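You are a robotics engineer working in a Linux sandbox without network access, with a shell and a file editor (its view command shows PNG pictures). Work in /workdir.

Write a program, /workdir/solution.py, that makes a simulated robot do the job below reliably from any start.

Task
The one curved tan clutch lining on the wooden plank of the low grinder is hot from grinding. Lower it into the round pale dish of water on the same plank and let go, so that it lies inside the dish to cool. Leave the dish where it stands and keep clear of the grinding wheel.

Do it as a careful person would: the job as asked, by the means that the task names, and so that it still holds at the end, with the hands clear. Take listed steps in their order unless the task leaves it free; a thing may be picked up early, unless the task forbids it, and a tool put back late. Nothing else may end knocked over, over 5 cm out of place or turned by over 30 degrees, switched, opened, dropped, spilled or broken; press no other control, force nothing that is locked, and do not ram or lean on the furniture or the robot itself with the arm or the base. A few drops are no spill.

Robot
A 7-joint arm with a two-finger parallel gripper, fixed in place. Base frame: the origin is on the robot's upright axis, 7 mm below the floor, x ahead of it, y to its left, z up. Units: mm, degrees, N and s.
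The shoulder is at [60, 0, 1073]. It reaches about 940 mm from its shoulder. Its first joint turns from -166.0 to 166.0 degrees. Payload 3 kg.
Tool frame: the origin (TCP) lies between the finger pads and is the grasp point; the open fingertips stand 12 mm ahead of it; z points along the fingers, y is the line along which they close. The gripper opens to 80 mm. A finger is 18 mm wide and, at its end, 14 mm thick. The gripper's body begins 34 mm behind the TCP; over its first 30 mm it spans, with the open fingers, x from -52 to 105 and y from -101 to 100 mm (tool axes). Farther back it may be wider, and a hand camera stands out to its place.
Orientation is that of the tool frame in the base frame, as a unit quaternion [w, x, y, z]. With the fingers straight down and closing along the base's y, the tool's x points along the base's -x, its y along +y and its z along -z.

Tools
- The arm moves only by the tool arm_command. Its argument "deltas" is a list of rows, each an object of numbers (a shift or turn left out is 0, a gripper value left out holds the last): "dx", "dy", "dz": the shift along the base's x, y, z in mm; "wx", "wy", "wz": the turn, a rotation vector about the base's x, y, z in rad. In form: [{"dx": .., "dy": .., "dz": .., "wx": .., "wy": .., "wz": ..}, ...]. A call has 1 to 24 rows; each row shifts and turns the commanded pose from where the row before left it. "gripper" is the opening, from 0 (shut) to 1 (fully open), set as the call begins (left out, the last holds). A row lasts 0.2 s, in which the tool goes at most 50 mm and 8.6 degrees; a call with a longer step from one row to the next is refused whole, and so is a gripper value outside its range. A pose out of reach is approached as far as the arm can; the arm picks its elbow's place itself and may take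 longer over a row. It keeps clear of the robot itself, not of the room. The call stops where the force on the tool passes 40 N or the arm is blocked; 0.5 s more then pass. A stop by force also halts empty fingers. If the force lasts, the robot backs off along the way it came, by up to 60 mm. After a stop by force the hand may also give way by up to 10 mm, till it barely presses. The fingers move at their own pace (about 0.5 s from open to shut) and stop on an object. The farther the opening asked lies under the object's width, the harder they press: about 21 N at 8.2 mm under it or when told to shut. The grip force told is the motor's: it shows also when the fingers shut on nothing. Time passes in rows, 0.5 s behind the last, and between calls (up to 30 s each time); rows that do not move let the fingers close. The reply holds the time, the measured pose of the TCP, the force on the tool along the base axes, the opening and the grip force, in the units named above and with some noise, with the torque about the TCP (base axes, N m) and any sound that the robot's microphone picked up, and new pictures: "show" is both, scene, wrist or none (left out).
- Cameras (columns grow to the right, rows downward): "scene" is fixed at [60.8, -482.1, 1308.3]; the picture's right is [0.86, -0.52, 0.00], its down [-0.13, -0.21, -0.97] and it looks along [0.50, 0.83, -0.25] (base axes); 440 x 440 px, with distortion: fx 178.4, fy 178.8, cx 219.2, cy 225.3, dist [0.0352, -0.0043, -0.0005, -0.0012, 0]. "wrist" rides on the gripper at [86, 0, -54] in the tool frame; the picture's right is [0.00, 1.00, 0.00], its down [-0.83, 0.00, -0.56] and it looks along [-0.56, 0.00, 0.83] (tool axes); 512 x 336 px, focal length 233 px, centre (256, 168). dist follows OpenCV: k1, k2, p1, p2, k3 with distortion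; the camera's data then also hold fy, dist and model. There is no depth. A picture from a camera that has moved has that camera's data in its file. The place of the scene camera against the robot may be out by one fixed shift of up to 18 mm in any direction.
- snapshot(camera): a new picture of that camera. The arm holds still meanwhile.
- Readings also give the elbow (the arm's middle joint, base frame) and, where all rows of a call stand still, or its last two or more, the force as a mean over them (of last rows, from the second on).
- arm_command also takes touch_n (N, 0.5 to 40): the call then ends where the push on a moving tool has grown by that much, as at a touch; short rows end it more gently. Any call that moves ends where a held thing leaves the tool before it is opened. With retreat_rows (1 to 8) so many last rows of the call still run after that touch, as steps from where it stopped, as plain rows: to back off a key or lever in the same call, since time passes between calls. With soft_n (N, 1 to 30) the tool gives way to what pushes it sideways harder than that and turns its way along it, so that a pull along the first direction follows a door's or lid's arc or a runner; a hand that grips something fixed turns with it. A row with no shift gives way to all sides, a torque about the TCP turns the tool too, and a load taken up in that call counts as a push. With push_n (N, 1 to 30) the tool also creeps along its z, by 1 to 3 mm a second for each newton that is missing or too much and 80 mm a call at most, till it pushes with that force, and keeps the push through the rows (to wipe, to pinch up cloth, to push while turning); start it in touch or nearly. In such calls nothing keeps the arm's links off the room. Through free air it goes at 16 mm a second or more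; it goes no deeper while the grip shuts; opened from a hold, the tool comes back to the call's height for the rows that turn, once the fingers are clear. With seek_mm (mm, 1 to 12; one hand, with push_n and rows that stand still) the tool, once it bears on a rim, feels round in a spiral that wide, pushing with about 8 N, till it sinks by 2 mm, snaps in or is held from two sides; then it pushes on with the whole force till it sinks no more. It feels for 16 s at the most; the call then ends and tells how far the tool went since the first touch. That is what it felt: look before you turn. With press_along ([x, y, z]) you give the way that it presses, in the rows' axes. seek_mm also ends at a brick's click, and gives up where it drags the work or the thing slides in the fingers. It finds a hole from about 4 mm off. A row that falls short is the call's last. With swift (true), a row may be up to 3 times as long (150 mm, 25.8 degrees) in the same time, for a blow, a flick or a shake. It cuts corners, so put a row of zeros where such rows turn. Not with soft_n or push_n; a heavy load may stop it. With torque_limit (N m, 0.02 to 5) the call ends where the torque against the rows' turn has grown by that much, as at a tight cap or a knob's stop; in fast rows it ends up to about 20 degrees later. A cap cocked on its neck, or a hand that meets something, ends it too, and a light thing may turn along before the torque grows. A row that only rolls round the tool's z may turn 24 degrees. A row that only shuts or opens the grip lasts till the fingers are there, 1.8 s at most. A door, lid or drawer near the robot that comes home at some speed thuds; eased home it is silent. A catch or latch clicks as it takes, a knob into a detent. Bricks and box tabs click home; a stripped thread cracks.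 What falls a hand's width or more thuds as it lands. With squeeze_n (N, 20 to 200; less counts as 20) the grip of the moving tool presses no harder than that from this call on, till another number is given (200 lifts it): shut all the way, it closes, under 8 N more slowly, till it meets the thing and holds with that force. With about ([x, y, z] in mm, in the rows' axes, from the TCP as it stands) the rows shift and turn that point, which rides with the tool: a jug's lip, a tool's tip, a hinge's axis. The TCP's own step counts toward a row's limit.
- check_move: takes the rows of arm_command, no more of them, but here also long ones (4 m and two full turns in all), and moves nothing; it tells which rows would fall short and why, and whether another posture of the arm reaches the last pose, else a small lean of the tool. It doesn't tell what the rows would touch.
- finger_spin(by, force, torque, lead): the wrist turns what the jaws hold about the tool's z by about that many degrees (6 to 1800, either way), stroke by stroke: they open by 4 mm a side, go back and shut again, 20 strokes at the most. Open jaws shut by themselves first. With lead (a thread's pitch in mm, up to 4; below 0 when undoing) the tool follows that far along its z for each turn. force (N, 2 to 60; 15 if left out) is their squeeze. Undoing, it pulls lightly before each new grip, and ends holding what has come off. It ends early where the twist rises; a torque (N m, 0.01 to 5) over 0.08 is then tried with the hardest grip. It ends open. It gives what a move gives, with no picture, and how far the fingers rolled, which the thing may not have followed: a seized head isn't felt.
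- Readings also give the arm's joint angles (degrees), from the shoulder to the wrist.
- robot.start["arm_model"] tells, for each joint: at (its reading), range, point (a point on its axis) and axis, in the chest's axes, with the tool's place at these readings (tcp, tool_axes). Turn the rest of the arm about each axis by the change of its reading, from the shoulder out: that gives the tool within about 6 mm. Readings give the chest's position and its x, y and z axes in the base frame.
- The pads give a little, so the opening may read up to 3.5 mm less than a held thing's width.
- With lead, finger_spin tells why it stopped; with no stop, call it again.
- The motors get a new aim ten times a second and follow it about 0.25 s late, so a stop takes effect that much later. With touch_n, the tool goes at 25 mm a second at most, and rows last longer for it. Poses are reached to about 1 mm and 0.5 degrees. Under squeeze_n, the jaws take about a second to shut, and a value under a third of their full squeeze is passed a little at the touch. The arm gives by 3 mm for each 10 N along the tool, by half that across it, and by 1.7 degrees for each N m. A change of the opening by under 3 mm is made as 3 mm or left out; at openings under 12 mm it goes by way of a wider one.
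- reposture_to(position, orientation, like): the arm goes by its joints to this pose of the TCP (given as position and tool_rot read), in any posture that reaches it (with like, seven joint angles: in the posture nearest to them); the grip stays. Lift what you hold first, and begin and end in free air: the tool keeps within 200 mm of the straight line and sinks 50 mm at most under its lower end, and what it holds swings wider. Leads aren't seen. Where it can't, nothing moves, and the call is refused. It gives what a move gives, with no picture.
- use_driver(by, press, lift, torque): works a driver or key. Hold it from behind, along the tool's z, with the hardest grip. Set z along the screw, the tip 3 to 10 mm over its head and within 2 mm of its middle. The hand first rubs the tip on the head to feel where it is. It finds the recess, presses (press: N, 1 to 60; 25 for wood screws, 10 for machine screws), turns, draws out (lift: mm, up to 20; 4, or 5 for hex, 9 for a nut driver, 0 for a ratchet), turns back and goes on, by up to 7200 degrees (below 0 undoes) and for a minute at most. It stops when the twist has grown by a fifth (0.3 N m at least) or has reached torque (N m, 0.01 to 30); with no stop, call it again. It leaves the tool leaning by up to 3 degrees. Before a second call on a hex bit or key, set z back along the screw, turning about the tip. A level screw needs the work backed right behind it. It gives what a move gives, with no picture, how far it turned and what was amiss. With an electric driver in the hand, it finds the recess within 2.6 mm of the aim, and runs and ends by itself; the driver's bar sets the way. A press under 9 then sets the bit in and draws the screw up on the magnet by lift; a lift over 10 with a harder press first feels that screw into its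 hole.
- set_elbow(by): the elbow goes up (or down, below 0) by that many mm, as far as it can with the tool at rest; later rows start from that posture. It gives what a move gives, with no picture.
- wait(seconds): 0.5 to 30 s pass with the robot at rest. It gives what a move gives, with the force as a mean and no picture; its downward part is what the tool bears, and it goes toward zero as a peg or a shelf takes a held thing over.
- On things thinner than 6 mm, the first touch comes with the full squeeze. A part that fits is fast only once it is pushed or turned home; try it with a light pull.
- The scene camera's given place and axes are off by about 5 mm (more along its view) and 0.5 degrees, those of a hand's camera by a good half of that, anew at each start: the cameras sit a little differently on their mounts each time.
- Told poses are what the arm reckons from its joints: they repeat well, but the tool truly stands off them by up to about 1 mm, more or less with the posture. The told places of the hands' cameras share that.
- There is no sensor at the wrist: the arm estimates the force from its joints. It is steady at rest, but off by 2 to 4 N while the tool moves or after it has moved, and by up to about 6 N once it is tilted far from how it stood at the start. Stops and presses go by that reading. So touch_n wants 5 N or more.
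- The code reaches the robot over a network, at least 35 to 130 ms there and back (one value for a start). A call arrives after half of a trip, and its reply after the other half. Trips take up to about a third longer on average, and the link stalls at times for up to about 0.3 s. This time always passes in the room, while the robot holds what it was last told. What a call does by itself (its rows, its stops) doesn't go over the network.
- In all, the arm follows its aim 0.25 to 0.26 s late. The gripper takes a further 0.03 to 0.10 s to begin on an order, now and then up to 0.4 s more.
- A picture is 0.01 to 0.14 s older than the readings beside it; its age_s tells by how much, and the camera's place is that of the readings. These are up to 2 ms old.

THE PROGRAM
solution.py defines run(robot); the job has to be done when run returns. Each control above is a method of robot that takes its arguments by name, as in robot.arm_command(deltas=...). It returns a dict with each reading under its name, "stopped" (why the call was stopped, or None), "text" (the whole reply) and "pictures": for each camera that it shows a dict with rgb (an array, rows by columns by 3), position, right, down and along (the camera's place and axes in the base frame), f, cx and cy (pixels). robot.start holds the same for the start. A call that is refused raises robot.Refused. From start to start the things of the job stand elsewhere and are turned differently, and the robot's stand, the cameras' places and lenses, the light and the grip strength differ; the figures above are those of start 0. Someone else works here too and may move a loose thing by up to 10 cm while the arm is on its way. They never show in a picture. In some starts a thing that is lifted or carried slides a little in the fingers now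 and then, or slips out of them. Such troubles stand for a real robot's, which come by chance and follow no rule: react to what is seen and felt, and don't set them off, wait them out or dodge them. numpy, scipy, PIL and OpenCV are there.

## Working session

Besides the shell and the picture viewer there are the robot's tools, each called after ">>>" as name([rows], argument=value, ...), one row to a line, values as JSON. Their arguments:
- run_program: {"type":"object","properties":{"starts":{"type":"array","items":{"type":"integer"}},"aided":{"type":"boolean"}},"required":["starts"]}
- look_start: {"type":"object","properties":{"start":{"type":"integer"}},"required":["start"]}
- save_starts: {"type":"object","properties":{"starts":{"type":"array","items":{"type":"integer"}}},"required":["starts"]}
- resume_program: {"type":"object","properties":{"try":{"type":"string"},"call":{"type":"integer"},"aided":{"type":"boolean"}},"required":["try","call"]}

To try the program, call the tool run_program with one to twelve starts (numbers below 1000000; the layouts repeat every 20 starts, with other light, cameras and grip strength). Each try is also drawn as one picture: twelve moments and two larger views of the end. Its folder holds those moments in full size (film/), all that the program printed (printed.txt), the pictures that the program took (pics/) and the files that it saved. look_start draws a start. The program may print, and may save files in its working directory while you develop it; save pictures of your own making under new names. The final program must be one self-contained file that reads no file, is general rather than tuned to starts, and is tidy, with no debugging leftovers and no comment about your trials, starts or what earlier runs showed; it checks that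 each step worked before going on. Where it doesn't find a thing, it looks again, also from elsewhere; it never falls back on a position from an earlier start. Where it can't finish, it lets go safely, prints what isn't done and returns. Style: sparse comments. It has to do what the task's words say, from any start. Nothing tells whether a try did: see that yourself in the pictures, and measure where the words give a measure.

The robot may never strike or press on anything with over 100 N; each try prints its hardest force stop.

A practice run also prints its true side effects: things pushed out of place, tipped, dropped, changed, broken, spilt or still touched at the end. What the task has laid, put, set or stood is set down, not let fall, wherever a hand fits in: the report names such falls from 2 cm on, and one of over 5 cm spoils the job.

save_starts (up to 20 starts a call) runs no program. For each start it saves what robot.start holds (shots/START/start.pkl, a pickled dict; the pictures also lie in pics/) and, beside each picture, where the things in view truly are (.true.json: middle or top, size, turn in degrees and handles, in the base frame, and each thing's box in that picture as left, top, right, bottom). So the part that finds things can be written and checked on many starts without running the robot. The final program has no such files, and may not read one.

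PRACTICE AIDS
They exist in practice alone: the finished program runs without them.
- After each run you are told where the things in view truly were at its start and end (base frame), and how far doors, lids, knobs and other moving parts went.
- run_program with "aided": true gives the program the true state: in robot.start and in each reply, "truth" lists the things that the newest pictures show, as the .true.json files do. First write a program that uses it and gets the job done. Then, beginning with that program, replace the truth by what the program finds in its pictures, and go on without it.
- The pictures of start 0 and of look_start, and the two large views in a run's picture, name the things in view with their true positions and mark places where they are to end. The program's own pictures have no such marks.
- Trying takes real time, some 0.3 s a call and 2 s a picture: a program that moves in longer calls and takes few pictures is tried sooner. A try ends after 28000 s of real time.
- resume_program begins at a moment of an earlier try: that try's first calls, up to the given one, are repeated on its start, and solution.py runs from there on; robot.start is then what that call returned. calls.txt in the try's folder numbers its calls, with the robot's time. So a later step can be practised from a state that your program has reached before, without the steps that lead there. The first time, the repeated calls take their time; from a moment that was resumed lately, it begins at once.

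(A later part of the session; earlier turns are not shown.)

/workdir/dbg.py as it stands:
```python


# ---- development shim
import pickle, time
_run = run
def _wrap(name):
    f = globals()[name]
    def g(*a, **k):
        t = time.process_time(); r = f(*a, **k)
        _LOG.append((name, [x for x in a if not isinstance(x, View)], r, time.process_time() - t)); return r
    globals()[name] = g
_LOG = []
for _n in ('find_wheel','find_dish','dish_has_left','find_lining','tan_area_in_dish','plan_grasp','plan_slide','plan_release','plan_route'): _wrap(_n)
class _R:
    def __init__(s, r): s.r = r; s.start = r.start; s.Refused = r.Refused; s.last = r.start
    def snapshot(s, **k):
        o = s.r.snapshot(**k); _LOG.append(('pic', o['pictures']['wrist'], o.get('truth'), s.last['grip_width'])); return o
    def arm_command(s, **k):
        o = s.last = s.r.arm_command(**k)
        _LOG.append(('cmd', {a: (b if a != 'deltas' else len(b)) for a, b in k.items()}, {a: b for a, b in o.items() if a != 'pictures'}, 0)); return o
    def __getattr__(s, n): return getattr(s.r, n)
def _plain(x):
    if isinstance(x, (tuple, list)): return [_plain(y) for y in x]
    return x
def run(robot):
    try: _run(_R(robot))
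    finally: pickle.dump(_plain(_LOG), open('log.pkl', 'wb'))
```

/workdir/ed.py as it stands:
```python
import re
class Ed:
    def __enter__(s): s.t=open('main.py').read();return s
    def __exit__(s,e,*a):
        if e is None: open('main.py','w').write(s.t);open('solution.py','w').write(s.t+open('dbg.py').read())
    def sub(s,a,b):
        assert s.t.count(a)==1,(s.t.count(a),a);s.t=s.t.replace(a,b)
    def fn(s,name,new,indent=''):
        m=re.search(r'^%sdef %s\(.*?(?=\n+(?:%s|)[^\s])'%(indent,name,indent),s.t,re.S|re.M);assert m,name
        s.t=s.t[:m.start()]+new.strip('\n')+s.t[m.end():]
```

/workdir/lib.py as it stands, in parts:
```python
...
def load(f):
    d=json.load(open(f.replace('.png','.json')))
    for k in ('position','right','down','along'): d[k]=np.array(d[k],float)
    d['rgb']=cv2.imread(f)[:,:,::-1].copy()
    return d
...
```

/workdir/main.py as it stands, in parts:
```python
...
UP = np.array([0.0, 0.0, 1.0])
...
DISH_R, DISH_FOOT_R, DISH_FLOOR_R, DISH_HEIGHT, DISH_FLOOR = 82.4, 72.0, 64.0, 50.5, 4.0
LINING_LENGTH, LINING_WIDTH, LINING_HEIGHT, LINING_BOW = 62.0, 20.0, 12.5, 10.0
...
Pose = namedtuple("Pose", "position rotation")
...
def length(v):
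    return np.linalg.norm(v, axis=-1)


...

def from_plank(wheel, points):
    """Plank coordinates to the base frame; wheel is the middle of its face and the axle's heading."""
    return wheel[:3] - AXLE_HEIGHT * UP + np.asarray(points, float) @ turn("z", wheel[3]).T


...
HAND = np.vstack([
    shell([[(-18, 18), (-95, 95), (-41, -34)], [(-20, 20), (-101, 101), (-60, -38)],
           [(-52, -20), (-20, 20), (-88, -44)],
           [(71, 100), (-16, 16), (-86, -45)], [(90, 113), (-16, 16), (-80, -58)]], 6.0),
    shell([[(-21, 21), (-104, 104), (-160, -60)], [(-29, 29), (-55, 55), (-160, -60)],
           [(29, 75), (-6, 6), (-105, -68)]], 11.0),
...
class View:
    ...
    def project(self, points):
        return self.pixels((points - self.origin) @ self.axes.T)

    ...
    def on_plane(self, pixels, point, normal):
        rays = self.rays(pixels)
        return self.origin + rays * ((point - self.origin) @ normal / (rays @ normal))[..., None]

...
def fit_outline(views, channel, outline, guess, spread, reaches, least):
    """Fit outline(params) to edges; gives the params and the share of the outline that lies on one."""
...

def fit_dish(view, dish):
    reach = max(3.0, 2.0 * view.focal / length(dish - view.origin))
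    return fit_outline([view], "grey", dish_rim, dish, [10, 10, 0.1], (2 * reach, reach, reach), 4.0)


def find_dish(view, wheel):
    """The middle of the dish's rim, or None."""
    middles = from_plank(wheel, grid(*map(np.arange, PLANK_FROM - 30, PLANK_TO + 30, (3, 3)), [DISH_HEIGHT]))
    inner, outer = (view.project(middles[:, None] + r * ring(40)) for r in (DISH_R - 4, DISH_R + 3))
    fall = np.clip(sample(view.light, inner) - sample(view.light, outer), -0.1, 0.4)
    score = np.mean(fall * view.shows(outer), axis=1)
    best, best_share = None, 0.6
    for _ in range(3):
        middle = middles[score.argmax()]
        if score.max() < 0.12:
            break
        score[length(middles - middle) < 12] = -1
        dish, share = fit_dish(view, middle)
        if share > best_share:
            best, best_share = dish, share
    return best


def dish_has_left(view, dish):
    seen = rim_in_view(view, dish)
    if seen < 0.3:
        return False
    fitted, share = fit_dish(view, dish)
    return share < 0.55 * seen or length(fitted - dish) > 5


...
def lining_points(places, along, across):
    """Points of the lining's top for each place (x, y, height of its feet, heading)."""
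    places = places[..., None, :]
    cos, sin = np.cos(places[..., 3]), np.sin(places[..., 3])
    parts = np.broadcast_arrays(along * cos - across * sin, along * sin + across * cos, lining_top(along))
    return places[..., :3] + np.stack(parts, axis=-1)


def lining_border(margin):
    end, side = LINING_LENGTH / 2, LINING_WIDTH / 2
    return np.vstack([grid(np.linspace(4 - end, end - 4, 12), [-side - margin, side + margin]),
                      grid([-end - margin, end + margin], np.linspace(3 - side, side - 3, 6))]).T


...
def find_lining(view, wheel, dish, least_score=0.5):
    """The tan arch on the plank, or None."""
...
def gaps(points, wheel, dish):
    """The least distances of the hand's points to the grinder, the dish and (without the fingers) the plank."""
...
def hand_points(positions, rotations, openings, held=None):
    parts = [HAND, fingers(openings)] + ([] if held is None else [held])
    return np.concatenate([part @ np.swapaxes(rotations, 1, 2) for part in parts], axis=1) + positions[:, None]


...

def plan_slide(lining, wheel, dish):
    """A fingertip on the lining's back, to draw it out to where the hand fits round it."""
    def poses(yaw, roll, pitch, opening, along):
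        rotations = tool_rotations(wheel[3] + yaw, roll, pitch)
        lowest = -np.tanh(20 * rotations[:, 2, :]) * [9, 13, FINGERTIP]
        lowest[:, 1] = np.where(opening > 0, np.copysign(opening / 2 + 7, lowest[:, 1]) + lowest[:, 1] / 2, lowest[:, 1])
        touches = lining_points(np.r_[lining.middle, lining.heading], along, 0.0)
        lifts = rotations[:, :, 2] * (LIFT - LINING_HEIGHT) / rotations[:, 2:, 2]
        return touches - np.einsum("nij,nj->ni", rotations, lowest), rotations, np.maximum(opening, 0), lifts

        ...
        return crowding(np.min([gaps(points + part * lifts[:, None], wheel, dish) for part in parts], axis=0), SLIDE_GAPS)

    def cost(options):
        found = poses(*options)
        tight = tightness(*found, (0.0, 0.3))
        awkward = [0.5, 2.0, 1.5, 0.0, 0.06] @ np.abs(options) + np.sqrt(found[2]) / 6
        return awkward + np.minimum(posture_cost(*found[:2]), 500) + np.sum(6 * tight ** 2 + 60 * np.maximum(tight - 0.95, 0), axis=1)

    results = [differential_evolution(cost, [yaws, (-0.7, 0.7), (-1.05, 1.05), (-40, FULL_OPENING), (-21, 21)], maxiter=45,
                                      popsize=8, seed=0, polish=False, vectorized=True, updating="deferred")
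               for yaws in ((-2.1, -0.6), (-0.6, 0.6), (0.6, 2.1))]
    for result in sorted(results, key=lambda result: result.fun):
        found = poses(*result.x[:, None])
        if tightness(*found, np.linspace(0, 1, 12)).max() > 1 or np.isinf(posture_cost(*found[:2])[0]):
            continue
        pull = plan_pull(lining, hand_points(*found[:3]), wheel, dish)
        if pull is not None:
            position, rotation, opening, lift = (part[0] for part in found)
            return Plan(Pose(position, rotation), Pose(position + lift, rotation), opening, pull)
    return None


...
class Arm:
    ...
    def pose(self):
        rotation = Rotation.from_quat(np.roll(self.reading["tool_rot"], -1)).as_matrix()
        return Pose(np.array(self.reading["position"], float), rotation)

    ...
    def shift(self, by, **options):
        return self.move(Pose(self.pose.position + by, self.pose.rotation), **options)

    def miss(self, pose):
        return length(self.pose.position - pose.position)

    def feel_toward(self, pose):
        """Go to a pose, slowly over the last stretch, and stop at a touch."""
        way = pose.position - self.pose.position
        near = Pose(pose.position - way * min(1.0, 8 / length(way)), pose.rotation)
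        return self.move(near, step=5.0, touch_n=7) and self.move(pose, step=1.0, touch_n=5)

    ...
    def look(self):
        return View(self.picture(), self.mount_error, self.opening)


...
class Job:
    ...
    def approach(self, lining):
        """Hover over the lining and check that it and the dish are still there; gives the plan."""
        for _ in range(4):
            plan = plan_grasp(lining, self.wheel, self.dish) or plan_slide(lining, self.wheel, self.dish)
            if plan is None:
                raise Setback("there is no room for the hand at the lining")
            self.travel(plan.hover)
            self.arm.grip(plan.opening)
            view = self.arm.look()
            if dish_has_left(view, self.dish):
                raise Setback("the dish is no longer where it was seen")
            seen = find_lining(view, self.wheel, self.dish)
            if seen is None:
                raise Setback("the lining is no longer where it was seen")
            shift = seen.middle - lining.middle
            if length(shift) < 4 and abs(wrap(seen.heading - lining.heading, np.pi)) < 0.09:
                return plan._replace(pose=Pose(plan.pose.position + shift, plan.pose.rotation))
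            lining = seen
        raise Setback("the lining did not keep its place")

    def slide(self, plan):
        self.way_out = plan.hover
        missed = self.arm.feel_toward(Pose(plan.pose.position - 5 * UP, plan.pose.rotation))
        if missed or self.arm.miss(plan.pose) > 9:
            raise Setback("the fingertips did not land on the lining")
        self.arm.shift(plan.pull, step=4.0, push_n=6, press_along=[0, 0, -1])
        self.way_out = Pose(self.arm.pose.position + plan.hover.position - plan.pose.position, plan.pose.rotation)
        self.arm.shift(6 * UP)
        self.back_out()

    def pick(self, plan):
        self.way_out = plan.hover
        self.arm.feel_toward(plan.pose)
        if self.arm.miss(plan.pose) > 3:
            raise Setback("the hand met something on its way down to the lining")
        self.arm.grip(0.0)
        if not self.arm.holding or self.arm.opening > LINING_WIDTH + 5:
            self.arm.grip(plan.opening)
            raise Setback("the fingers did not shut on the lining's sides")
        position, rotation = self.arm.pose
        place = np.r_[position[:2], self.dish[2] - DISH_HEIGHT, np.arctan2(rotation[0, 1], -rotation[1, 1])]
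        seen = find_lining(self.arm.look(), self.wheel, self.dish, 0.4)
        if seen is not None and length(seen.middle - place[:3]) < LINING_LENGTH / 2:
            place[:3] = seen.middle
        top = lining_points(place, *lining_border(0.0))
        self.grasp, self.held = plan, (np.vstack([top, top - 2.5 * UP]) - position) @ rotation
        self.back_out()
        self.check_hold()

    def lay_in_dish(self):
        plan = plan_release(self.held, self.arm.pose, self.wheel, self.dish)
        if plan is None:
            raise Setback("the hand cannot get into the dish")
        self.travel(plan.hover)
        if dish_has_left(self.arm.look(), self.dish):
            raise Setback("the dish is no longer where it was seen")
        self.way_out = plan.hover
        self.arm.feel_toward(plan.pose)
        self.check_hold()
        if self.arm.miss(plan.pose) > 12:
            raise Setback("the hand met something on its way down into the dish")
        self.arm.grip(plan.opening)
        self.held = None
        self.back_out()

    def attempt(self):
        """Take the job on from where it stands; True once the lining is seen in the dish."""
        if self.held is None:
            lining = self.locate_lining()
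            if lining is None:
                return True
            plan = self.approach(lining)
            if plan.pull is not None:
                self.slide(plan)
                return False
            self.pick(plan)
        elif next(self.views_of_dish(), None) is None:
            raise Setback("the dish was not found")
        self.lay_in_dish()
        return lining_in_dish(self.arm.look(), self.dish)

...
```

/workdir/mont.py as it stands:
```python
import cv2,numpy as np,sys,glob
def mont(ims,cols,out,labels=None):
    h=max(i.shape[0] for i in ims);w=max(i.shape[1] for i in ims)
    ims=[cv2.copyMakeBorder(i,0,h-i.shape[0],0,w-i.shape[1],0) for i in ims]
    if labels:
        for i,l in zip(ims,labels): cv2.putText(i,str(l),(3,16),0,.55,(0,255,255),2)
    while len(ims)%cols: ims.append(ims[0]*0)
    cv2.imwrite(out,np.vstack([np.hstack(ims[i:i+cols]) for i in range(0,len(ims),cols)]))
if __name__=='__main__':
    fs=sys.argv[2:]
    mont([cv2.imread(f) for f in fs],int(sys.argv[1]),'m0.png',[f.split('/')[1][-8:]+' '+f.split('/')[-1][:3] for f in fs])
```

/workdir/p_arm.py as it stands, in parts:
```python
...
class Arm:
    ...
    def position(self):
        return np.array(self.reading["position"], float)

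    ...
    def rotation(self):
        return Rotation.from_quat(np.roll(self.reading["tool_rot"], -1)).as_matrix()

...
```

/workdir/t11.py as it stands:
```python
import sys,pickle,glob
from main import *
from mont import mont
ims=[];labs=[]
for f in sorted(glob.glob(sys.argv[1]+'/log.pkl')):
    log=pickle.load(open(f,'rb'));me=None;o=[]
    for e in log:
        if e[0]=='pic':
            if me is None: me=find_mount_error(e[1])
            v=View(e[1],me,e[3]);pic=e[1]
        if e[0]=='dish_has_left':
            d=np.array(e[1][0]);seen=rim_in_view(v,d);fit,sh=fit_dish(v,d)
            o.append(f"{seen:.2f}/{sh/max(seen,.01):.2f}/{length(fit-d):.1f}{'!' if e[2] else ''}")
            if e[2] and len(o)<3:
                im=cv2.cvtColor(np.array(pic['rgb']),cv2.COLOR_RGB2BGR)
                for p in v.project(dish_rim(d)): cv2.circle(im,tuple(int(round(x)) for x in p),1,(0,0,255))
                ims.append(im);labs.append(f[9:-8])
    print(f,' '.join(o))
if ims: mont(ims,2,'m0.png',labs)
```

```bash
cd /workdir && cat > t15.py <<'E'
import main,re,time
src=open('main.py').read()
import numpy as np
np.set_printoptions(precision=1,suppress=True,linewidth=200)
for b in (21,18,15,12):
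  for lim in ("(-0.7, 0.7), (-1.05, 1.05)","(-0.9, 0.9), (-1.25, 1.25)"):
    g={};exec(src.replace('(-21, 21)',f'(-{b}, {b})').replace("(-0.7, 0.7), (-1.05, 1.05)",lim).replace("        found = poses(*result.x[:, None])\n","        found = poses(*result.x[:, None]);print(round(result.fun,1),np.degrees(result.x[:3]),result.x[3:],gaps(hand_points(*found[:3]),wheel,dish));break\n"),g)
    w=np.array((730,200,675,-.2));u,v,a,du,dv=(-28,11,56,-121,70)
    d=g['from_plank'](w,[du,dv,50.5]);l=g['Lining'](g['from_plank'](w,[u,v,0]),w[3]+np.radians(a),1)
    print(b,end=' ');g['plan_slide'](l,w,d)
E
python t15.py; python mont.py 3 $(ls runs/009_start14/pics/*wrist.png | head -9)
```

```text
21 16.0 [ 41.8  32.4 -46.6] [ 79.8 -20.2] [[7.3 7.8 5. ]]
21 16.0 [ 42.   32.2 -46.4] [ 79.9 -20.4] [[7.3 7.5 5.2]]
18 17.3 [ 48.5  34.  -49.6] [ 79.9 -17.9] [[ 7.2 10.5  2. ]]
18 17.4 [ 45.1  33.7 -49.1] [ 79.9 -17.9] [[7.2 8.8 2.8]]
15 23.8 [ 44.5  29.4 -48. ] [ 79.9 -14.9] [[5.8 5.4 2. ]]
15 21.9 [ 46.1  34.4 -50.6] [ 79.7 -15. ] [[5.9 9.  1.7]]
12 27.7 [ 48.7  34.4 -50.8] [ 78.9 -11.7] [[3.8 9.8 2. ]]
12 27.7 [ 50.1  34.4 -50.9] [ 79.4 -11.9] [[ 3.7 10.4  1.8]]
```

View /workdir/m0.png

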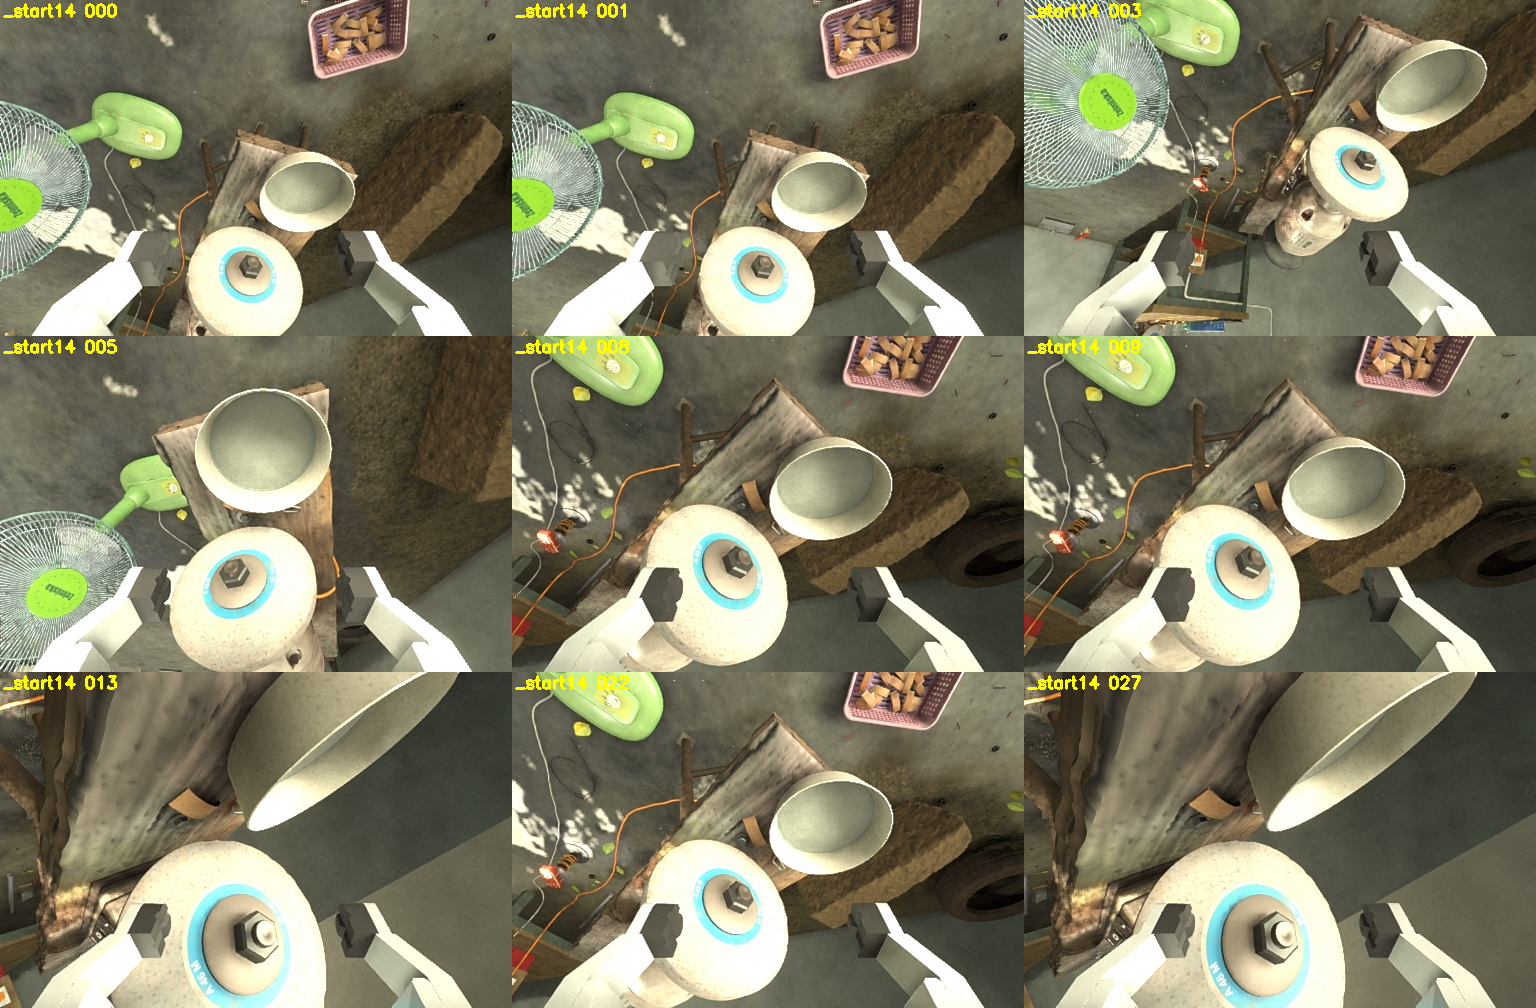

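```bash
cd /workdir && cat > e1.py <<'E'
from ed import Ed
with Ed() as e:
    e.fn('fit_dish','''
def fit_dish(view, dish):
    reach = max(3.0, 2.0 * view.focal / length(dish - view.origin))
    return fit_outline([view], "grey", dish_rim, dish, [10, 10, 2], (2 * reach, reach, reach), 4.0)
''')
    e.sub('''            best, best_share = dish, share
''','''            best, best_share = view.on_plane(view.project(dish), middle, UP), share
''')
    e.sub('''        if share > best_share:
''','''        if share > best_share and abs(dish[2] - middle[2]) < 10:
''')
    e.sub('''    return share < 0.55 * seen or length(fitted - dish) > 5
''','''    sight = (dish - view.origin) / length(dish - view.origin)
    return share < 0.5 * seen or length(np.cross(fitted - dish, sight)) > 5 or length(fitted - dish) * abs(sight[2]) > 6
''')
    e.sub("(-21, 21)","(-18, 18)")
    e.sub('''        missed = self.arm.feel_toward(Pose(plan.pose.position - 5 * UP, plan.pose.rotation))
''','''        missed = self.arm.feel_toward(plan.pose) and self.arm.shift(-7 * UP, step=1.0, touch_n=5)
''')
    e.sub("if length(shift) < 4 and","if length(shift) < 5 and")
    e.sub("plan.pose.position + shift, plan","plan.pose.position + shift / 2, plan")
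    e.sub('''        place = np.r_[position[:2], self.dish[2] - DISH_HEIGHT, np.arctan2(rotation[0, 1], -rotation[1, 1])]
        seen = find_lining(self.arm.look(), self.wheel, self.dish, 0.4)
        if seen is not None and length(seen.middle - place[:3]) < LINING_LENGTH / 2:
            place[:3] = seen.middle
        top = lining_points(place, *lining_border(0.0))
''','''        top = lining_points(np.r_[lining.middle, np.arctan2(rotation[0, 1], -rotation[1, 1])], *lining_border(0.0))
''')
    e.sub("def pick(self, plan):","def pick(self, lining, plan):")
    e.sub("self.pick(plan)","self.pick(lining, plan)")
    e.sub("plan = self.approach(lining)","lining, plan = self.approach(lining)")
    e.sub("return plan._replace(","return seen, plan._replace(")
    e.sub("still there; gives the plan.","still there; gives the lining and the plan.")
    e.sub("if self.arm.miss(plan.pose) > 12:","if self.arm.miss(plan.pose) > LINING_LENGTH / 2:")
E
python e1.py; python t11.py 'runs/009*' | grep -c '!'
```

```text
1Traceback (most recent call last):
  File "/workdir/e1.py", line 18, in <module>
    e.sub("(-21, 21)","(-18, 18)")
    ~~~~~^^^^^^^^^^^^^^^^^^^^^^^^^
  File "/workdir/ed.py", line 7, in sub
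    assert s.t.count(a)==1,(s.t.count(a),a);s.t=s.t.replace(a,b)
           ^^^^^^^^^^^^^^^
AssertionError: (2, '(-21, 21)')
```

>>> run_program(starts=[4,5,6,8,10,11,13,14,16,18,54,56], aided=true)

```text
start 4: the program ran to its end; ended at 35 s after 25 calls; force stops 0; side effects: none; picture: runs/010_start4/film.png
truly, at the start (base frame, mm): clutch lining middle [630.0, 189.0, 553.0], turned -95.0 degrees; water dish middle [705.0, 314.0, 572.0], turned -59.0 degrees
truly, at the end (base frame, mm): clutch lining middle [705.0, 310.0, 557.0], turned 161.0 degrees; water dish middle [705.0, 314.0, 572.0], turned -59.0 degrees; low grinder wheel middle [949.0, 150.0, 672.0], turned to -0.0 degrees (shut 0.0, open 360.0)
truly, parts that move: low grinder wheel turns from 0 (shut) to 360 (open) degrees: -0 at the start, -0 to -0 on the way, -0 at the end; low grinder switch turns from -12 (shut) to 12 (open) degrees: -12 at the start, -12 to -12 on the way, -12 at the end
Done: the lining lies in the dish.

start 5: the program ran to its end; ended at 152 s after 116 calls; force stops 0; side effects: plank lining on the floor; plank lining was dropped, not set down; picture: runs/010_start5/film.png
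truly, at the start (base frame, mm): clutch lining middle [552.0, 215.0, 555.0], turned -77.0 degrees; water dish middle [607.0, 323.0, 574.0], turned -42.0 degrees
truly, at the end (base frame, mm): water dish middle [607.0, 323.0, 574.0], turned -42.0 degrees; low grinder wheel middle [878.0, 144.0, 673.0], turned to -0.0 degrees (shut 0.0, open 360.0)
truly, parts that move: low grinder wheel turns from 0 (shut) to 360 (open) degrees: -0 at the start, -0 to -0 on the way, -0 at the end; low grinder switch turns from -12 (shut) to 12 (open) degrees: -12 at the start, -12 to -12 on the way, -12 at the end
Setback: the dish is no longer where it was seen.
Setback: the lining slipped out of the fingers.
Setback: the lining was not found.
Setback: the lining was not found.
Setback: the lining was not found.
Setback: the lining was not found.
Setback: the lining was not found.
Setback: the lining was not found.
Setback: the lining was not found.
Setback: the lining was not found.
Not done: the lining is not known to be in the dish (the lining was not found).

start 6: the program ran to its end; ended at 34 s after 25 calls; force stops 0; side effects: none; picture: runs/010_start6/film.png
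truly, at the start (base frame, mm): clutch lining middle [641.0, 232.0, 559.0], turned -13.0 degrees; water dish middle [703.0, 338.0, 578.0], turned -175.0 degrees
truly, at the end (base frame, mm): clutch lining middle [698.0, 340.0, 563.0], turned -11.0 degrees; water dish middle [703.0, 338.0, 578.0], turned -175.0 degrees; low grinder wheel middle [950.0, 180.0, 678.0], turned to -0.0 degrees (shut 0.0, open 360.0)
truly, parts that move: low grinder wheel turns from 0 (shut) to 360 (open) degrees: -0 at the start, -0 to -0 on the way, -0 at the end; low grinder switch turns from -12 (shut) to 12 (open) degrees: -12 at the start, -12 to -12 on the way, -12 at the end
Done: the lining lies in the dish.

start 8: the program ran to its end; ended at 37 s after 25 calls; force stops 0; side effects: none; picture: runs/010_start8/film.png
truly, at the start (base frame, mm): clutch lining middle [706.0, 199.0, 550.0], turned 65.0 degrees; water dish middle [729.0, 339.0, 569.0], turned -50.0 degrees
truly, at the end (base frame, mm): clutch lining middle [718.0, 341.0, 554.0], turned 5.0 degrees; water dish middle [729.0, 339.0, 569.0], turned -50.0 degrees; low grinder wheel middle [983.0, 180.0, 669.0], turned to -0.0 degrees (shut 0.0, open 360.0)
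truly, parts that move: low grinder wheel turns from 0 (shut) to 360 (open) degrees: -0 at the start, -0 to -0 on the way, -0 at the end; low grinder switch turns from -12 (shut) to 12 (open) degrees: -12 at the start, -12 to -12 on the way, -12 at the end
Done: the lining lies in the dish.

start 10: the program ran to its end; ended at 81 s after 58 calls; force stops 0; side effects: none; picture: runs/010_start10/film.png
truly, at the start (base frame, mm): clutch lining middle [694.0, 219.0, 548.0], turned 152.0 degrees; water dish middle [672.0, 373.0, 566.0], turned -99.0 degrees
truly, at the end (base frame, mm): clutch lining middle [694.0, 219.0, 548.0], turned 152.0 degrees; water dish middle [672.0, 373.0, 566.0], turned -99.0 degrees; low grinder wheel middle [945.0, 244.0, 666.0], turned to -0.0 degrees (shut 0.0, open 360.0); low grinder switch middle [949.0, 184.0, 578.0], turned to -12.0 degrees (shut -12.0, open 12.0)
truly, parts that move: low grinder wheel turns from 0 (shut) to 360 (open) degrees: -0 at the start, -0 to -0 on the way, -0 at the end; low grinder switch turns from -12 (shut) to 12 (open) degrees: -12 at the start, -12 to -12 on the way, -12 at the end
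Setback: the dish is no longer where it was seen.
Setback: the dish is no longer where it was seen.
Setback: the dish is no longer where it was seen.
Setback: the dish is no longer where it was seen.
Setback: the dish is no longer where it was seen.
Setback: the dish is no longer where it was seen.
Setback: the dish is no longer where it was seen.
Setback: the dish is no longer where it was seen.
Setback: the dish is no longer where it was seen.
Setback: the dish is no longer where it was seen.
Not done: the lining is not known to be in the dish (the dish is no longer where it was seen).

start 11: the program ran to its end; ended at 35 s after 25 calls; force stops 0; side effects: none; picture: runs/010_start11/film.png
truly, at the start (base frame, mm): clutch lining middle [583.0, 250.0, 555.0], turned -95.0 degrees; water dish middle [647.0, 358.0, 574.0], turned 94.0 degrees
truly, at the end (base frame, mm): clutch lining middle [650.0, 362.0, 559.0], turned 166.0 degrees; water dish middle [647.0, 358.0, 574.0], turned 94.0 degrees; low grinder wheel middle [910.0, 208.0, 673.0], turned to -0.0 degrees (shut 0.0, open 360.0)
truly, parts that move: low grinder wheel turns from 0 (shut) to 360 (open) degrees: -0 at the start, -0 to -0 on the way, -0 at the end; low grinder switch turns from -12 (shut) to 12 (open) degrees: -12 at the start, -12 to -12 on the way, -12 at the end
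Done: the lining lies in the dish.

start 13: the program ran to its end; ended at 38 s after 25 calls; force stops 0; side effects: none; picture: runs/010_start13/film.png
truly, at the start (base frame, mm): clutch lining middle [639.0, 68.0, 550.0], turned -62.0 degrees; water dish middle [696.0, 207.0, 569.0], turned -167.0 degrees; fan rotor middle [684.0, -458.0, 529.0], turned to 0.0 degrees (shut 0.0, open 360.0)
truly, at the end (base frame, mm): clutch lining middle [697.0, 209.0, 554.0], turned -33.0 degrees; water dish middle [696.0, 207.0, 569.0], turned -167.0 degrees; low grinder wheel middle [937.0, 21.0, 668.0], turned to -0.0 degrees (shut 0.0, open 360.0)
truly, parts that move: fan rotor turns from 0 (shut) to 360 (open) degrees: 0 at the start, 0 to 0 on the way, 0 at the end; low grinder wheel turns from 0 (shut) to 360 (open) degrees: -0 at the start, -0 to -0 on the way, -0 at the end; low grinder switch turns from -12 (shut) to 12 (open) degrees: -12 at the start, -12 to -12 on the way, -12 at the end
Done: the lining lies in the dish.

start 14: the program ran to its end; ended at 101 s after 55 calls; force stops 0; side effects: none; picture: runs/010_start14/film.png
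truly, at the start (base frame, mm): clutch lining middle [688.0, 166.0, 559.0], turned -138.0 degrees; water dish middle [617.0, 249.0, 578.0], turned -142.0 degrees
truly, at the end (base frame, mm): clutch lining middle [621.0, 258.0, 563.0], turned -167.0 degrees; water dish middle [617.0, 249.0, 578.0], turned -142.0 degrees; low grinder wheel middle [897.0, 93.0, 677.0], turned to -0.0 degrees (shut 0.0, open 360.0); low grinder switch middle [892.0, 33.0, 590.0], turned to -12.0 degrees (shut -12.0, open 12.0)
truly, parts that move: low grinder wheel turns from 0 (shut) to 360 (open) degrees: -0 at the start, -0 to -0 on the way, -0 at the end; low grinder switch turns from -12 (shut) to 12 (open) degrees: -12 at the start, -12 to -12 on the way, -12 at the end
Done: the lining lies in the dish.

start 16: the program ran to its end; ended at 39 s after 25 calls; force stops 0; side effects: none; picture: runs/010_start16/film.png
truly, at the start (base frame, mm): clutch lining middle [652.0, 193.0, 548.0], turned -12.0 degrees; water dish middle [640.0, 351.0, 567.0], turned 39.0 degrees
truly, at the end (base frame, mm): clutch lining middle [642.0, 351.0, 552.0], turned -7.0 degrees; water dish middle [640.0, 351.0, 567.0], turned 39.0 degrees; low grinder wheel middle [918.0, 206.0, 667.0], turned to -0.0 degrees (shut 0.0, open 360.0)
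truly, parts that move: low grinder wheel turns from 0 (shut) to 360 (open) degrees: -0 at the start, -0 to -0 on the way, -0 at the end; low grinder switch turns from -12 (shut) to 12 (open) degrees: -12 at the start, -12 to -12 on the way, -12 at the end
Done: the lining lies in the dish.

start 18: the program ran to its end; ended at 37 s after 25 calls; force stops 0; side effects: none; picture: runs/010_start18/film.png
truly, at the start (base frame, mm): clutch lining middle [546.0, 169.0, 563.0], turned -57.0 degrees; water dish middle [611.0, 283.0, 582.0], turned -78.0 degrees
truly, at the end (base frame, mm): clutch lining middle [610.0, 287.0, 567.0], turned -59.0 degrees; water dish middle [611.0, 283.0, 582.0], turned -77.0 degrees; low grinder wheel middle [879.0, 127.0, 681.0], turned to -0.0 degrees (shut 0.0, open 360.0)
truly, parts that move: low grinder wheel turns from 0 (shut) to 360 (open) degrees: -0 at the start, -0 to -0 on the way, -0 at the end; low grinder switch turns from -12 (shut) to 12 (open) degrees: -12 at the start, -12 to -12 on the way, -12 at the end
Done: the lining lies in the dish.

start 54: the program ran to its end; ended at 115 s after 65 calls; force stops 0; side effects: none; picture: runs/010_start54/film.png
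truly, at the start (base frame, mm): clutch lining middle [688.0, 166.0, 558.0], turned -138.0 degrees; water dish middle [617.0, 249.0, 577.0], turned -142.0 degrees; fan rotor middle [663.0, -394.0, 537.0], turned to 0.0 degrees (shut 0.0, open 360.0)
truly, at the end (base frame, mm): clutch lining middle [628.0, 258.0, 562.0], turned -166.0 degrees; water dish middle [616.0, 249.0, 577.0], turned -143.0 degrees; low grinder wheel middle [897.0, 93.0, 677.0], turned to -0.0 degrees (shut 0.0, open 360.0); low grinder switch middle [892.0, 33.0, 589.0], turned to -12.0 degrees (shut -12.0, open 12.0)
truly, parts that move: fan rotor turns from 0 (shut) to 360 (open) degrees: 0 at the start, 0 to 0 on the way, 0 at the end; low grinder wheel turns from 0 (shut) to 360 (open) degrees: -0 at the start, -0 to -0 on the way, -0 at the end; low grinder switch turns from -12 (shut) to 12 (open) degrees: -12 at the start, -12 to -12 on the way, -12 at the end
Done: the lining lies in the dish.

start 56: the program ran to its end; ended at 35 s after 25 calls; force stops 0; side effects: none; picture: runs/010_start56/film.png
truly, at the start (base frame, mm): clutch lining middle [613.0, 224.0, 565.0], turned -12.0 degrees; water dish middle [602.0, 383.0, 584.0], turned 39.0 degrees
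truly, at the end (base frame, mm): clutch lining middle [601.0, 386.0, 569.0], turned -6.0 degrees; water dish middle [602.0, 383.0, 584.0], turned 39.0 degrees; low grinder wheel middle [879.0, 238.0, 684.0], turned to -0.0 degrees (shut 0.0, open 360.0)
truly, parts that move: low grinder wheel turns from 0 (shut) to 360 (open) degrees: -0 at the start, -0 to -0 on the way, -0 at the end; low grinder switch turns from -12 (shut) to 12 (open) degrees: -12 at the start, -12 to -12 on the way, -12 at the end
Done: the lining lies in the dish.
```

```bash
cd /workdir && python show.py 'runs/010*' | cut -c1-600; python show.py 'runs/010_start5' v | head -30; python - <<'E'
import pickle
log=pickle.load(open('runs/010_start5/log.pkl','rb'))
for e in log[:60]:
    if e[0]=='pic': print([(t['centre'],t['yaw'],t['tilt']) for t in e[2] if 'lining' in t['name']])
    if e[0]=='cmd' and 'ound' in e[2]['text']: print(e[2]['text'])
E
python mont.py 3 $(ls runs/010_start5/pics/*wrist.png | sed -n 5,13p)
```

```text
start10 D(-96,91) L(-54,-59,-20|0.80) grasp-None 0s sli(44, 0, -40) z27.5 w29 d17 2s g0.0 LEFT D(-96,91) L(-54,-59,-20|0.68) grasp-None 0s sli(44, 0, -40) z27.5 w29 d18 g0.0 LEFT D(-96,91) L(-54,-59,-20|0.72) grasp-None 0s sli(44, 0, -40) z27.5 w29 d18 2s g0.0 LEFT D(-96,91) L(-54,-59,-21|0.67) grasp-None 0s sli(44, 0, -40) z27.5 w29 d18 2s g0.0 LEFT D(-96,91) L(-54,-59,-20|0.70) grasp-None 0s sli(44, 0, -40) z27.5 w30 d18 2s g0.0 LEFT D(-96,91) L(-54,-59,-20|0.71) grasp-None 0s sli(44, 0, -40) z27.5 w30 d18 2s g0.0 LEFT D(-96,90) L(-54,-59,-21|0.66) grasp-None 0s sli(44, 0, -40) z27.5 w29 d17
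start11 D(-98,90) L(-136,-29,-83|0.90) gra(74, 0, -7) z14.2 w27 d13 L(-137,-27,-83|0.87) g18.7 L(-135,-35,58|0.43) rel(0, 0, 0) z20.8 w39 A1176
start13 D(-95,101) L(-106,-48,-44|0.65) gra(-22, 3, 0) z16.4 w24 d4 L(-105,-51,-45|0.92) g18.9 L- rel(-15, 0, 0) z21.5 w40 via15 A1117
start14 D(-120,71) L(-28,11,57|0.63) grasp-None 0s sli(41, 32, -46) z49.2 w8 d8 2s L(-27,10,55|0.62) STOP@48.5 D(-120,71) L(-35,6,57|0.67) grasp-None 0s sli(41, 33, -46) z51.0 w10 d10 L(-33,5,54|0.65) STOP@50.3 D(-120,70) L(-45,2,58|0.66) grasp-None 0s sli(43, 32, -45) z51.8 w15 d10 2s L(-43,0,54|0.65) STOP@51.3 D(-120,70) L(-106,-40,60|0.83) gra(60, 0, -28) z16.0 w26 d10 L(-107,-40,59|0.79) g18.9 L- rel(30, 0, -10) z28.4 w31 A1191
start16 D(-103,104) L(-69,-52,-3|0.72) gra(-3, 6, -7) z17.2 w18 d6 L(-68,-51,-3|0.82) g18.9 L- rel(0, 0, -5) z23.2 w54 via15 A1203
start18 D(-108,83) L(-141,-44,-44|0.53) gra(-44, 6, 0) z16.2 w31 d5 L(-140,-45,-44|0.69) g18.9 L- rel(-45, 0, 0) z21.1 w43 STOP@21.6 A1096
start4 D(-81,106) L(-126,-32,-83|0.91) gra(67, 0, -7) z14.2 w26 d21 L(-127,-31,-83|0.91) g18.9 L(-131,-35,70|0.43) rel(0, 0, -5) z21.7 w29 via15 A1211
start5 D(-114,111) L(-141,-7,-64|0.89) gra(-64, 9, 0) z17.7 w22 d8 L(-142,-10,-64|0.92) g19.0 L(-139,-7,-55|0.42) rel(-60, 0, 0) z23.5 w44 LEFT STOP@242.6 D(-113,111) L- A0 D(-113,109) L- A0 D(-112,109) L- A0 D(-115,110) L- A0 D(-112,110) L- A0 D(-112,107) L- A0 D(-113,110) L- A0 D(-113,109) L- A0 D(-111,109) L- A0 D(-115,110) L- A0 D(-112,110) L- A0 D(-112,107) L- A0 D(-114,110) L- A0 D(-113,109) L- A0 D(-112,109) L- A0 D(-115,110) L- A0 D(-113,110) L- A0 D(-112,107) L- A0 D(-114,110) L- A0 D(-113,109) L- A0 D(-111,109) L- A0 D(-115,110) L- A0 D(-113,109) L- A0 D(-112,107) L- A0 D(-114,110) L
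start54 D(-121,71) L(-29,11,58|0.73) grasp-None 0s sli(42, 33, -47) z49.8 w7 d8 2s L(-27,9,54|0.71) STOP@49.3 D(-121,71) L(-33,8,57|0.75) grasp-None 0s sli(41, 32, -47) z49.9 w10 d8 2s L(-31,7,54|0.74) STOP@49.1 D(-122,70) L(-41,2,57|0.78) grasp-None 0s sli(42, 33, -46) z51.7 w14 d10 2s L(-38,-0,55|0.75) STOP@50.5 D(-121,70) L(-64,-12,57|0.75) grasp-None 0s sli(0, 40, -11) z26.6 w25 d13 2s g0.0 L(-64,-14,56|0.79) STOP@26.1 D(-121,70) L(-107,-29,57|0.77) gra(57, 0, -28) z16.0 w32 d6 L(-108,-29,57|0.67) g18.7 L- rel(30, 0, -10) z28.5 w32 STOP@31.5 A1189
start56 D(-105,102) L(-69,-52,-4|0.84) gra(-4, 6, -7) z17.2 w18 d6 L(-69,-52,-3|0.89) STOP@17.9 g19.1 L(-70,-56,-13|0.46) rel(0, 0, -5) z23.3 w56 via15 A1174
start6 D(-86,96) L(-121,-22,3|0.60) gra(40, 0, -7) z14.2 w44 d7 L(-120,-22,1|0.67) g18.9 L- rel(0, 0, -5) z21.7 w38 A1164
start8 D(-93,101) L(-83,-39,77|0.75) gra(47, 0, -21) z15.6 w24 d12 L(-83,-41,77|0.76) g18.9 L- rel(15, 0, -10) z25.9 w33 A1093
start5 
  t2.7 {'deltas': 8} [-164.4 -236.2  355.9] F[0.2, -0.5, 0.3] g79.9  
  t6.1 {'deltas': 9} [-164.    73.   251.8] F[1.1, 0.0, -0.4] g79.9  
  t8.2 {'deltas': 7} [-149.2  -63.4  245.9] F[0.9, 0.2, 0.5] g79.9  D(-114,111) L(-141,-7,-64|0.89) gra(-64, 9, 0) z17.7 w22 d8 
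  t12.1 {'deltas': 13} [-152.4  -12.4   87.7] F[1.3, 0.6, 0.8] g79.9  
  t14.1 {'deltas': 2, 'gripper': 0.3875} [-152.8  -11.7   87.9] F[1.8, -0.2, 0.1] g31.2  L(-142,-10,-64|0.92) 
  t17.4 {'deltas': 13, 'touch_n': 7} [-143.4  -11.1   24.9] F[0.8, 1.1, 0.6] g31.2  
  t19.6 {'deltas': 8, 'touch_n': 5} [-142.7  -10.7   17.7] F[0.3, 1.1, 0.0] g31.2  
  t20.8 {'deltas': 2, 'gripper': 0.0} [-142.7  -10.7   17.8] F[0.3, 1.2, 0.0] g19.0  L(-139,-7,-55|0.42) 
  t22.6 {'deltas': 5} [-152.3  -12.1   87.9] F[1.1, -1.4, -1.2] g19.0  rel(-60, 0, 0) z23.5 w44 
  t25.5 {'deltas': 7} [-115.3  108.1   89. ] F[1.2, 0.3, -0.1] g18.7  LEFT 
  t28.7 {'deltas': 13} [-148.5  -60.3  242.6] F[-0.5, -0.3, -0.8] g0.0 stopped in row 13: the held thing left the tool; the commanded pose is now the measured on D(-113,111) L- A0 
  t30.4 {'deltas': 4} [-121.5  -36.3  138.6] F[-1.5, 0.1, 0.3] g0.0  D(-113,109) L- A0 
  t32.9 {'deltas': 8} [-166.4   73.2  252.1] F[1.6, -0.4, -0.9] g0.0  D(-112,109) L- A0 
  t36.0 {'deltas': 11} [ -88.6 -103.2  180.7] F[1.2, 0.1, -0.3] g0.0  D(-115,110) L- A0 
  t38.6 {'deltas': 8} [-146.1   22.5  155.2] F[1.1, -0.1, -0.3] g0.0  D(-112,110) L- A0 
  t40.9 {'deltas': 7} [-115.   148.6  220.2] F[0.7, -0.6, -0.8] g0.0  D(-112,107) L- A0 
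  t44.1 {'deltas': 11} [-150.   -62.5  245.8] F[0.0, 1.1, 0.5] g0.0  D(-113,110) L- A0 
  t45.9 {'deltas': 4} [-121.2  -36.3  138.4] F[1.5, 0.0, 1.3] g0.0  D(-113,109) L- A0 
  t48.2 {'deltas': 7} [-165.5   73.6  253.2] F[1.0, -1.0, -1.0] g0.0  D(-111,109) L- A0 
  t51.4 {'deltas': 11} [ -87.3 -104.3  180.4] F[0.2, 1.1, -0.3] g0.0  D(-115,110) L- A0 
  t53.9 {'deltas': 8} [-146.    22.5  155.3] F[0.6, 0.9, 0.4] g0.0  D(-112,110) L- A0 
  t56.3 {'deltas': 7} [-115.7  149.2  221.3] F[0.3, 0.1, -0.2] g0.0  D(-112,107) L- A0 
  t59.4 {'deltas': 11} [-149.5  -62.2  245.9] F[1.1, -0.1, -1.6] g0.0  D(-114,110) L- A0 
  t61.1 {'deltas': 4} [-121.9  -37.2  137.9] F[0.7, 0.1, 1.6] g0.0  D(-113,109) L- A0 
  t63.7 {'deltas': 8} [-164.7   73.4  252.5] F[2.1, 1.2, -0.7] g0.0  D(-112,109) L- A0 
  t66.8 {'deltas': 11} [ -87.9 -102.7  181.3] F[0.1, 0.8, -0.5] g0.0  D(-115,110) L- A0 
  t69.3 {'deltas': 8} [-147.    22.   155.2] F[1.2, -0.3, -0.1] g0.0  D(-113,110) L- A0 
  t72.1 {'deltas': 8} [-114.9  149.9  221.5] F[0.8, -1.3, -0.3] g0.0  D(-112,107) L- A0 
  t75.2 {'deltas': 11} [-149.7  -63.5  245.8] F[0.4, 0.4, -0.6] g0.0  D(-114,110) L- A0 
[([552.0, 215.0, 555.0], -77.0, 0)]
[([552.0, 215.0, 555.0], -77.0, 0)]
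[([552.0, 215.0, 555.0], -77.0, 0)]
[([552.0, 215.0, 555.0], -77.0, 0)]
[([552.0, 215.0, 555.0], -77.0, 0)]
[([552.0, 215.0, 555.0], -77.0, 0)]
[([552.0, 215.0, 555.0], -77.0, 0)]
[([605.0, 324.0, 626.0], -73.0, 4)]
[([525.0, 91.0, 258.0], 41.0, 143)]
[([793.0, -71.0, 5.0], 83.0, 180)]
[([793.0, -71.0, 5.0], 83.0, 180)]
[([793.0, -71.0, 5.0], 83.0, 180)]
[([793.0, -71.0, 5.0], 83.0, 180)]
```

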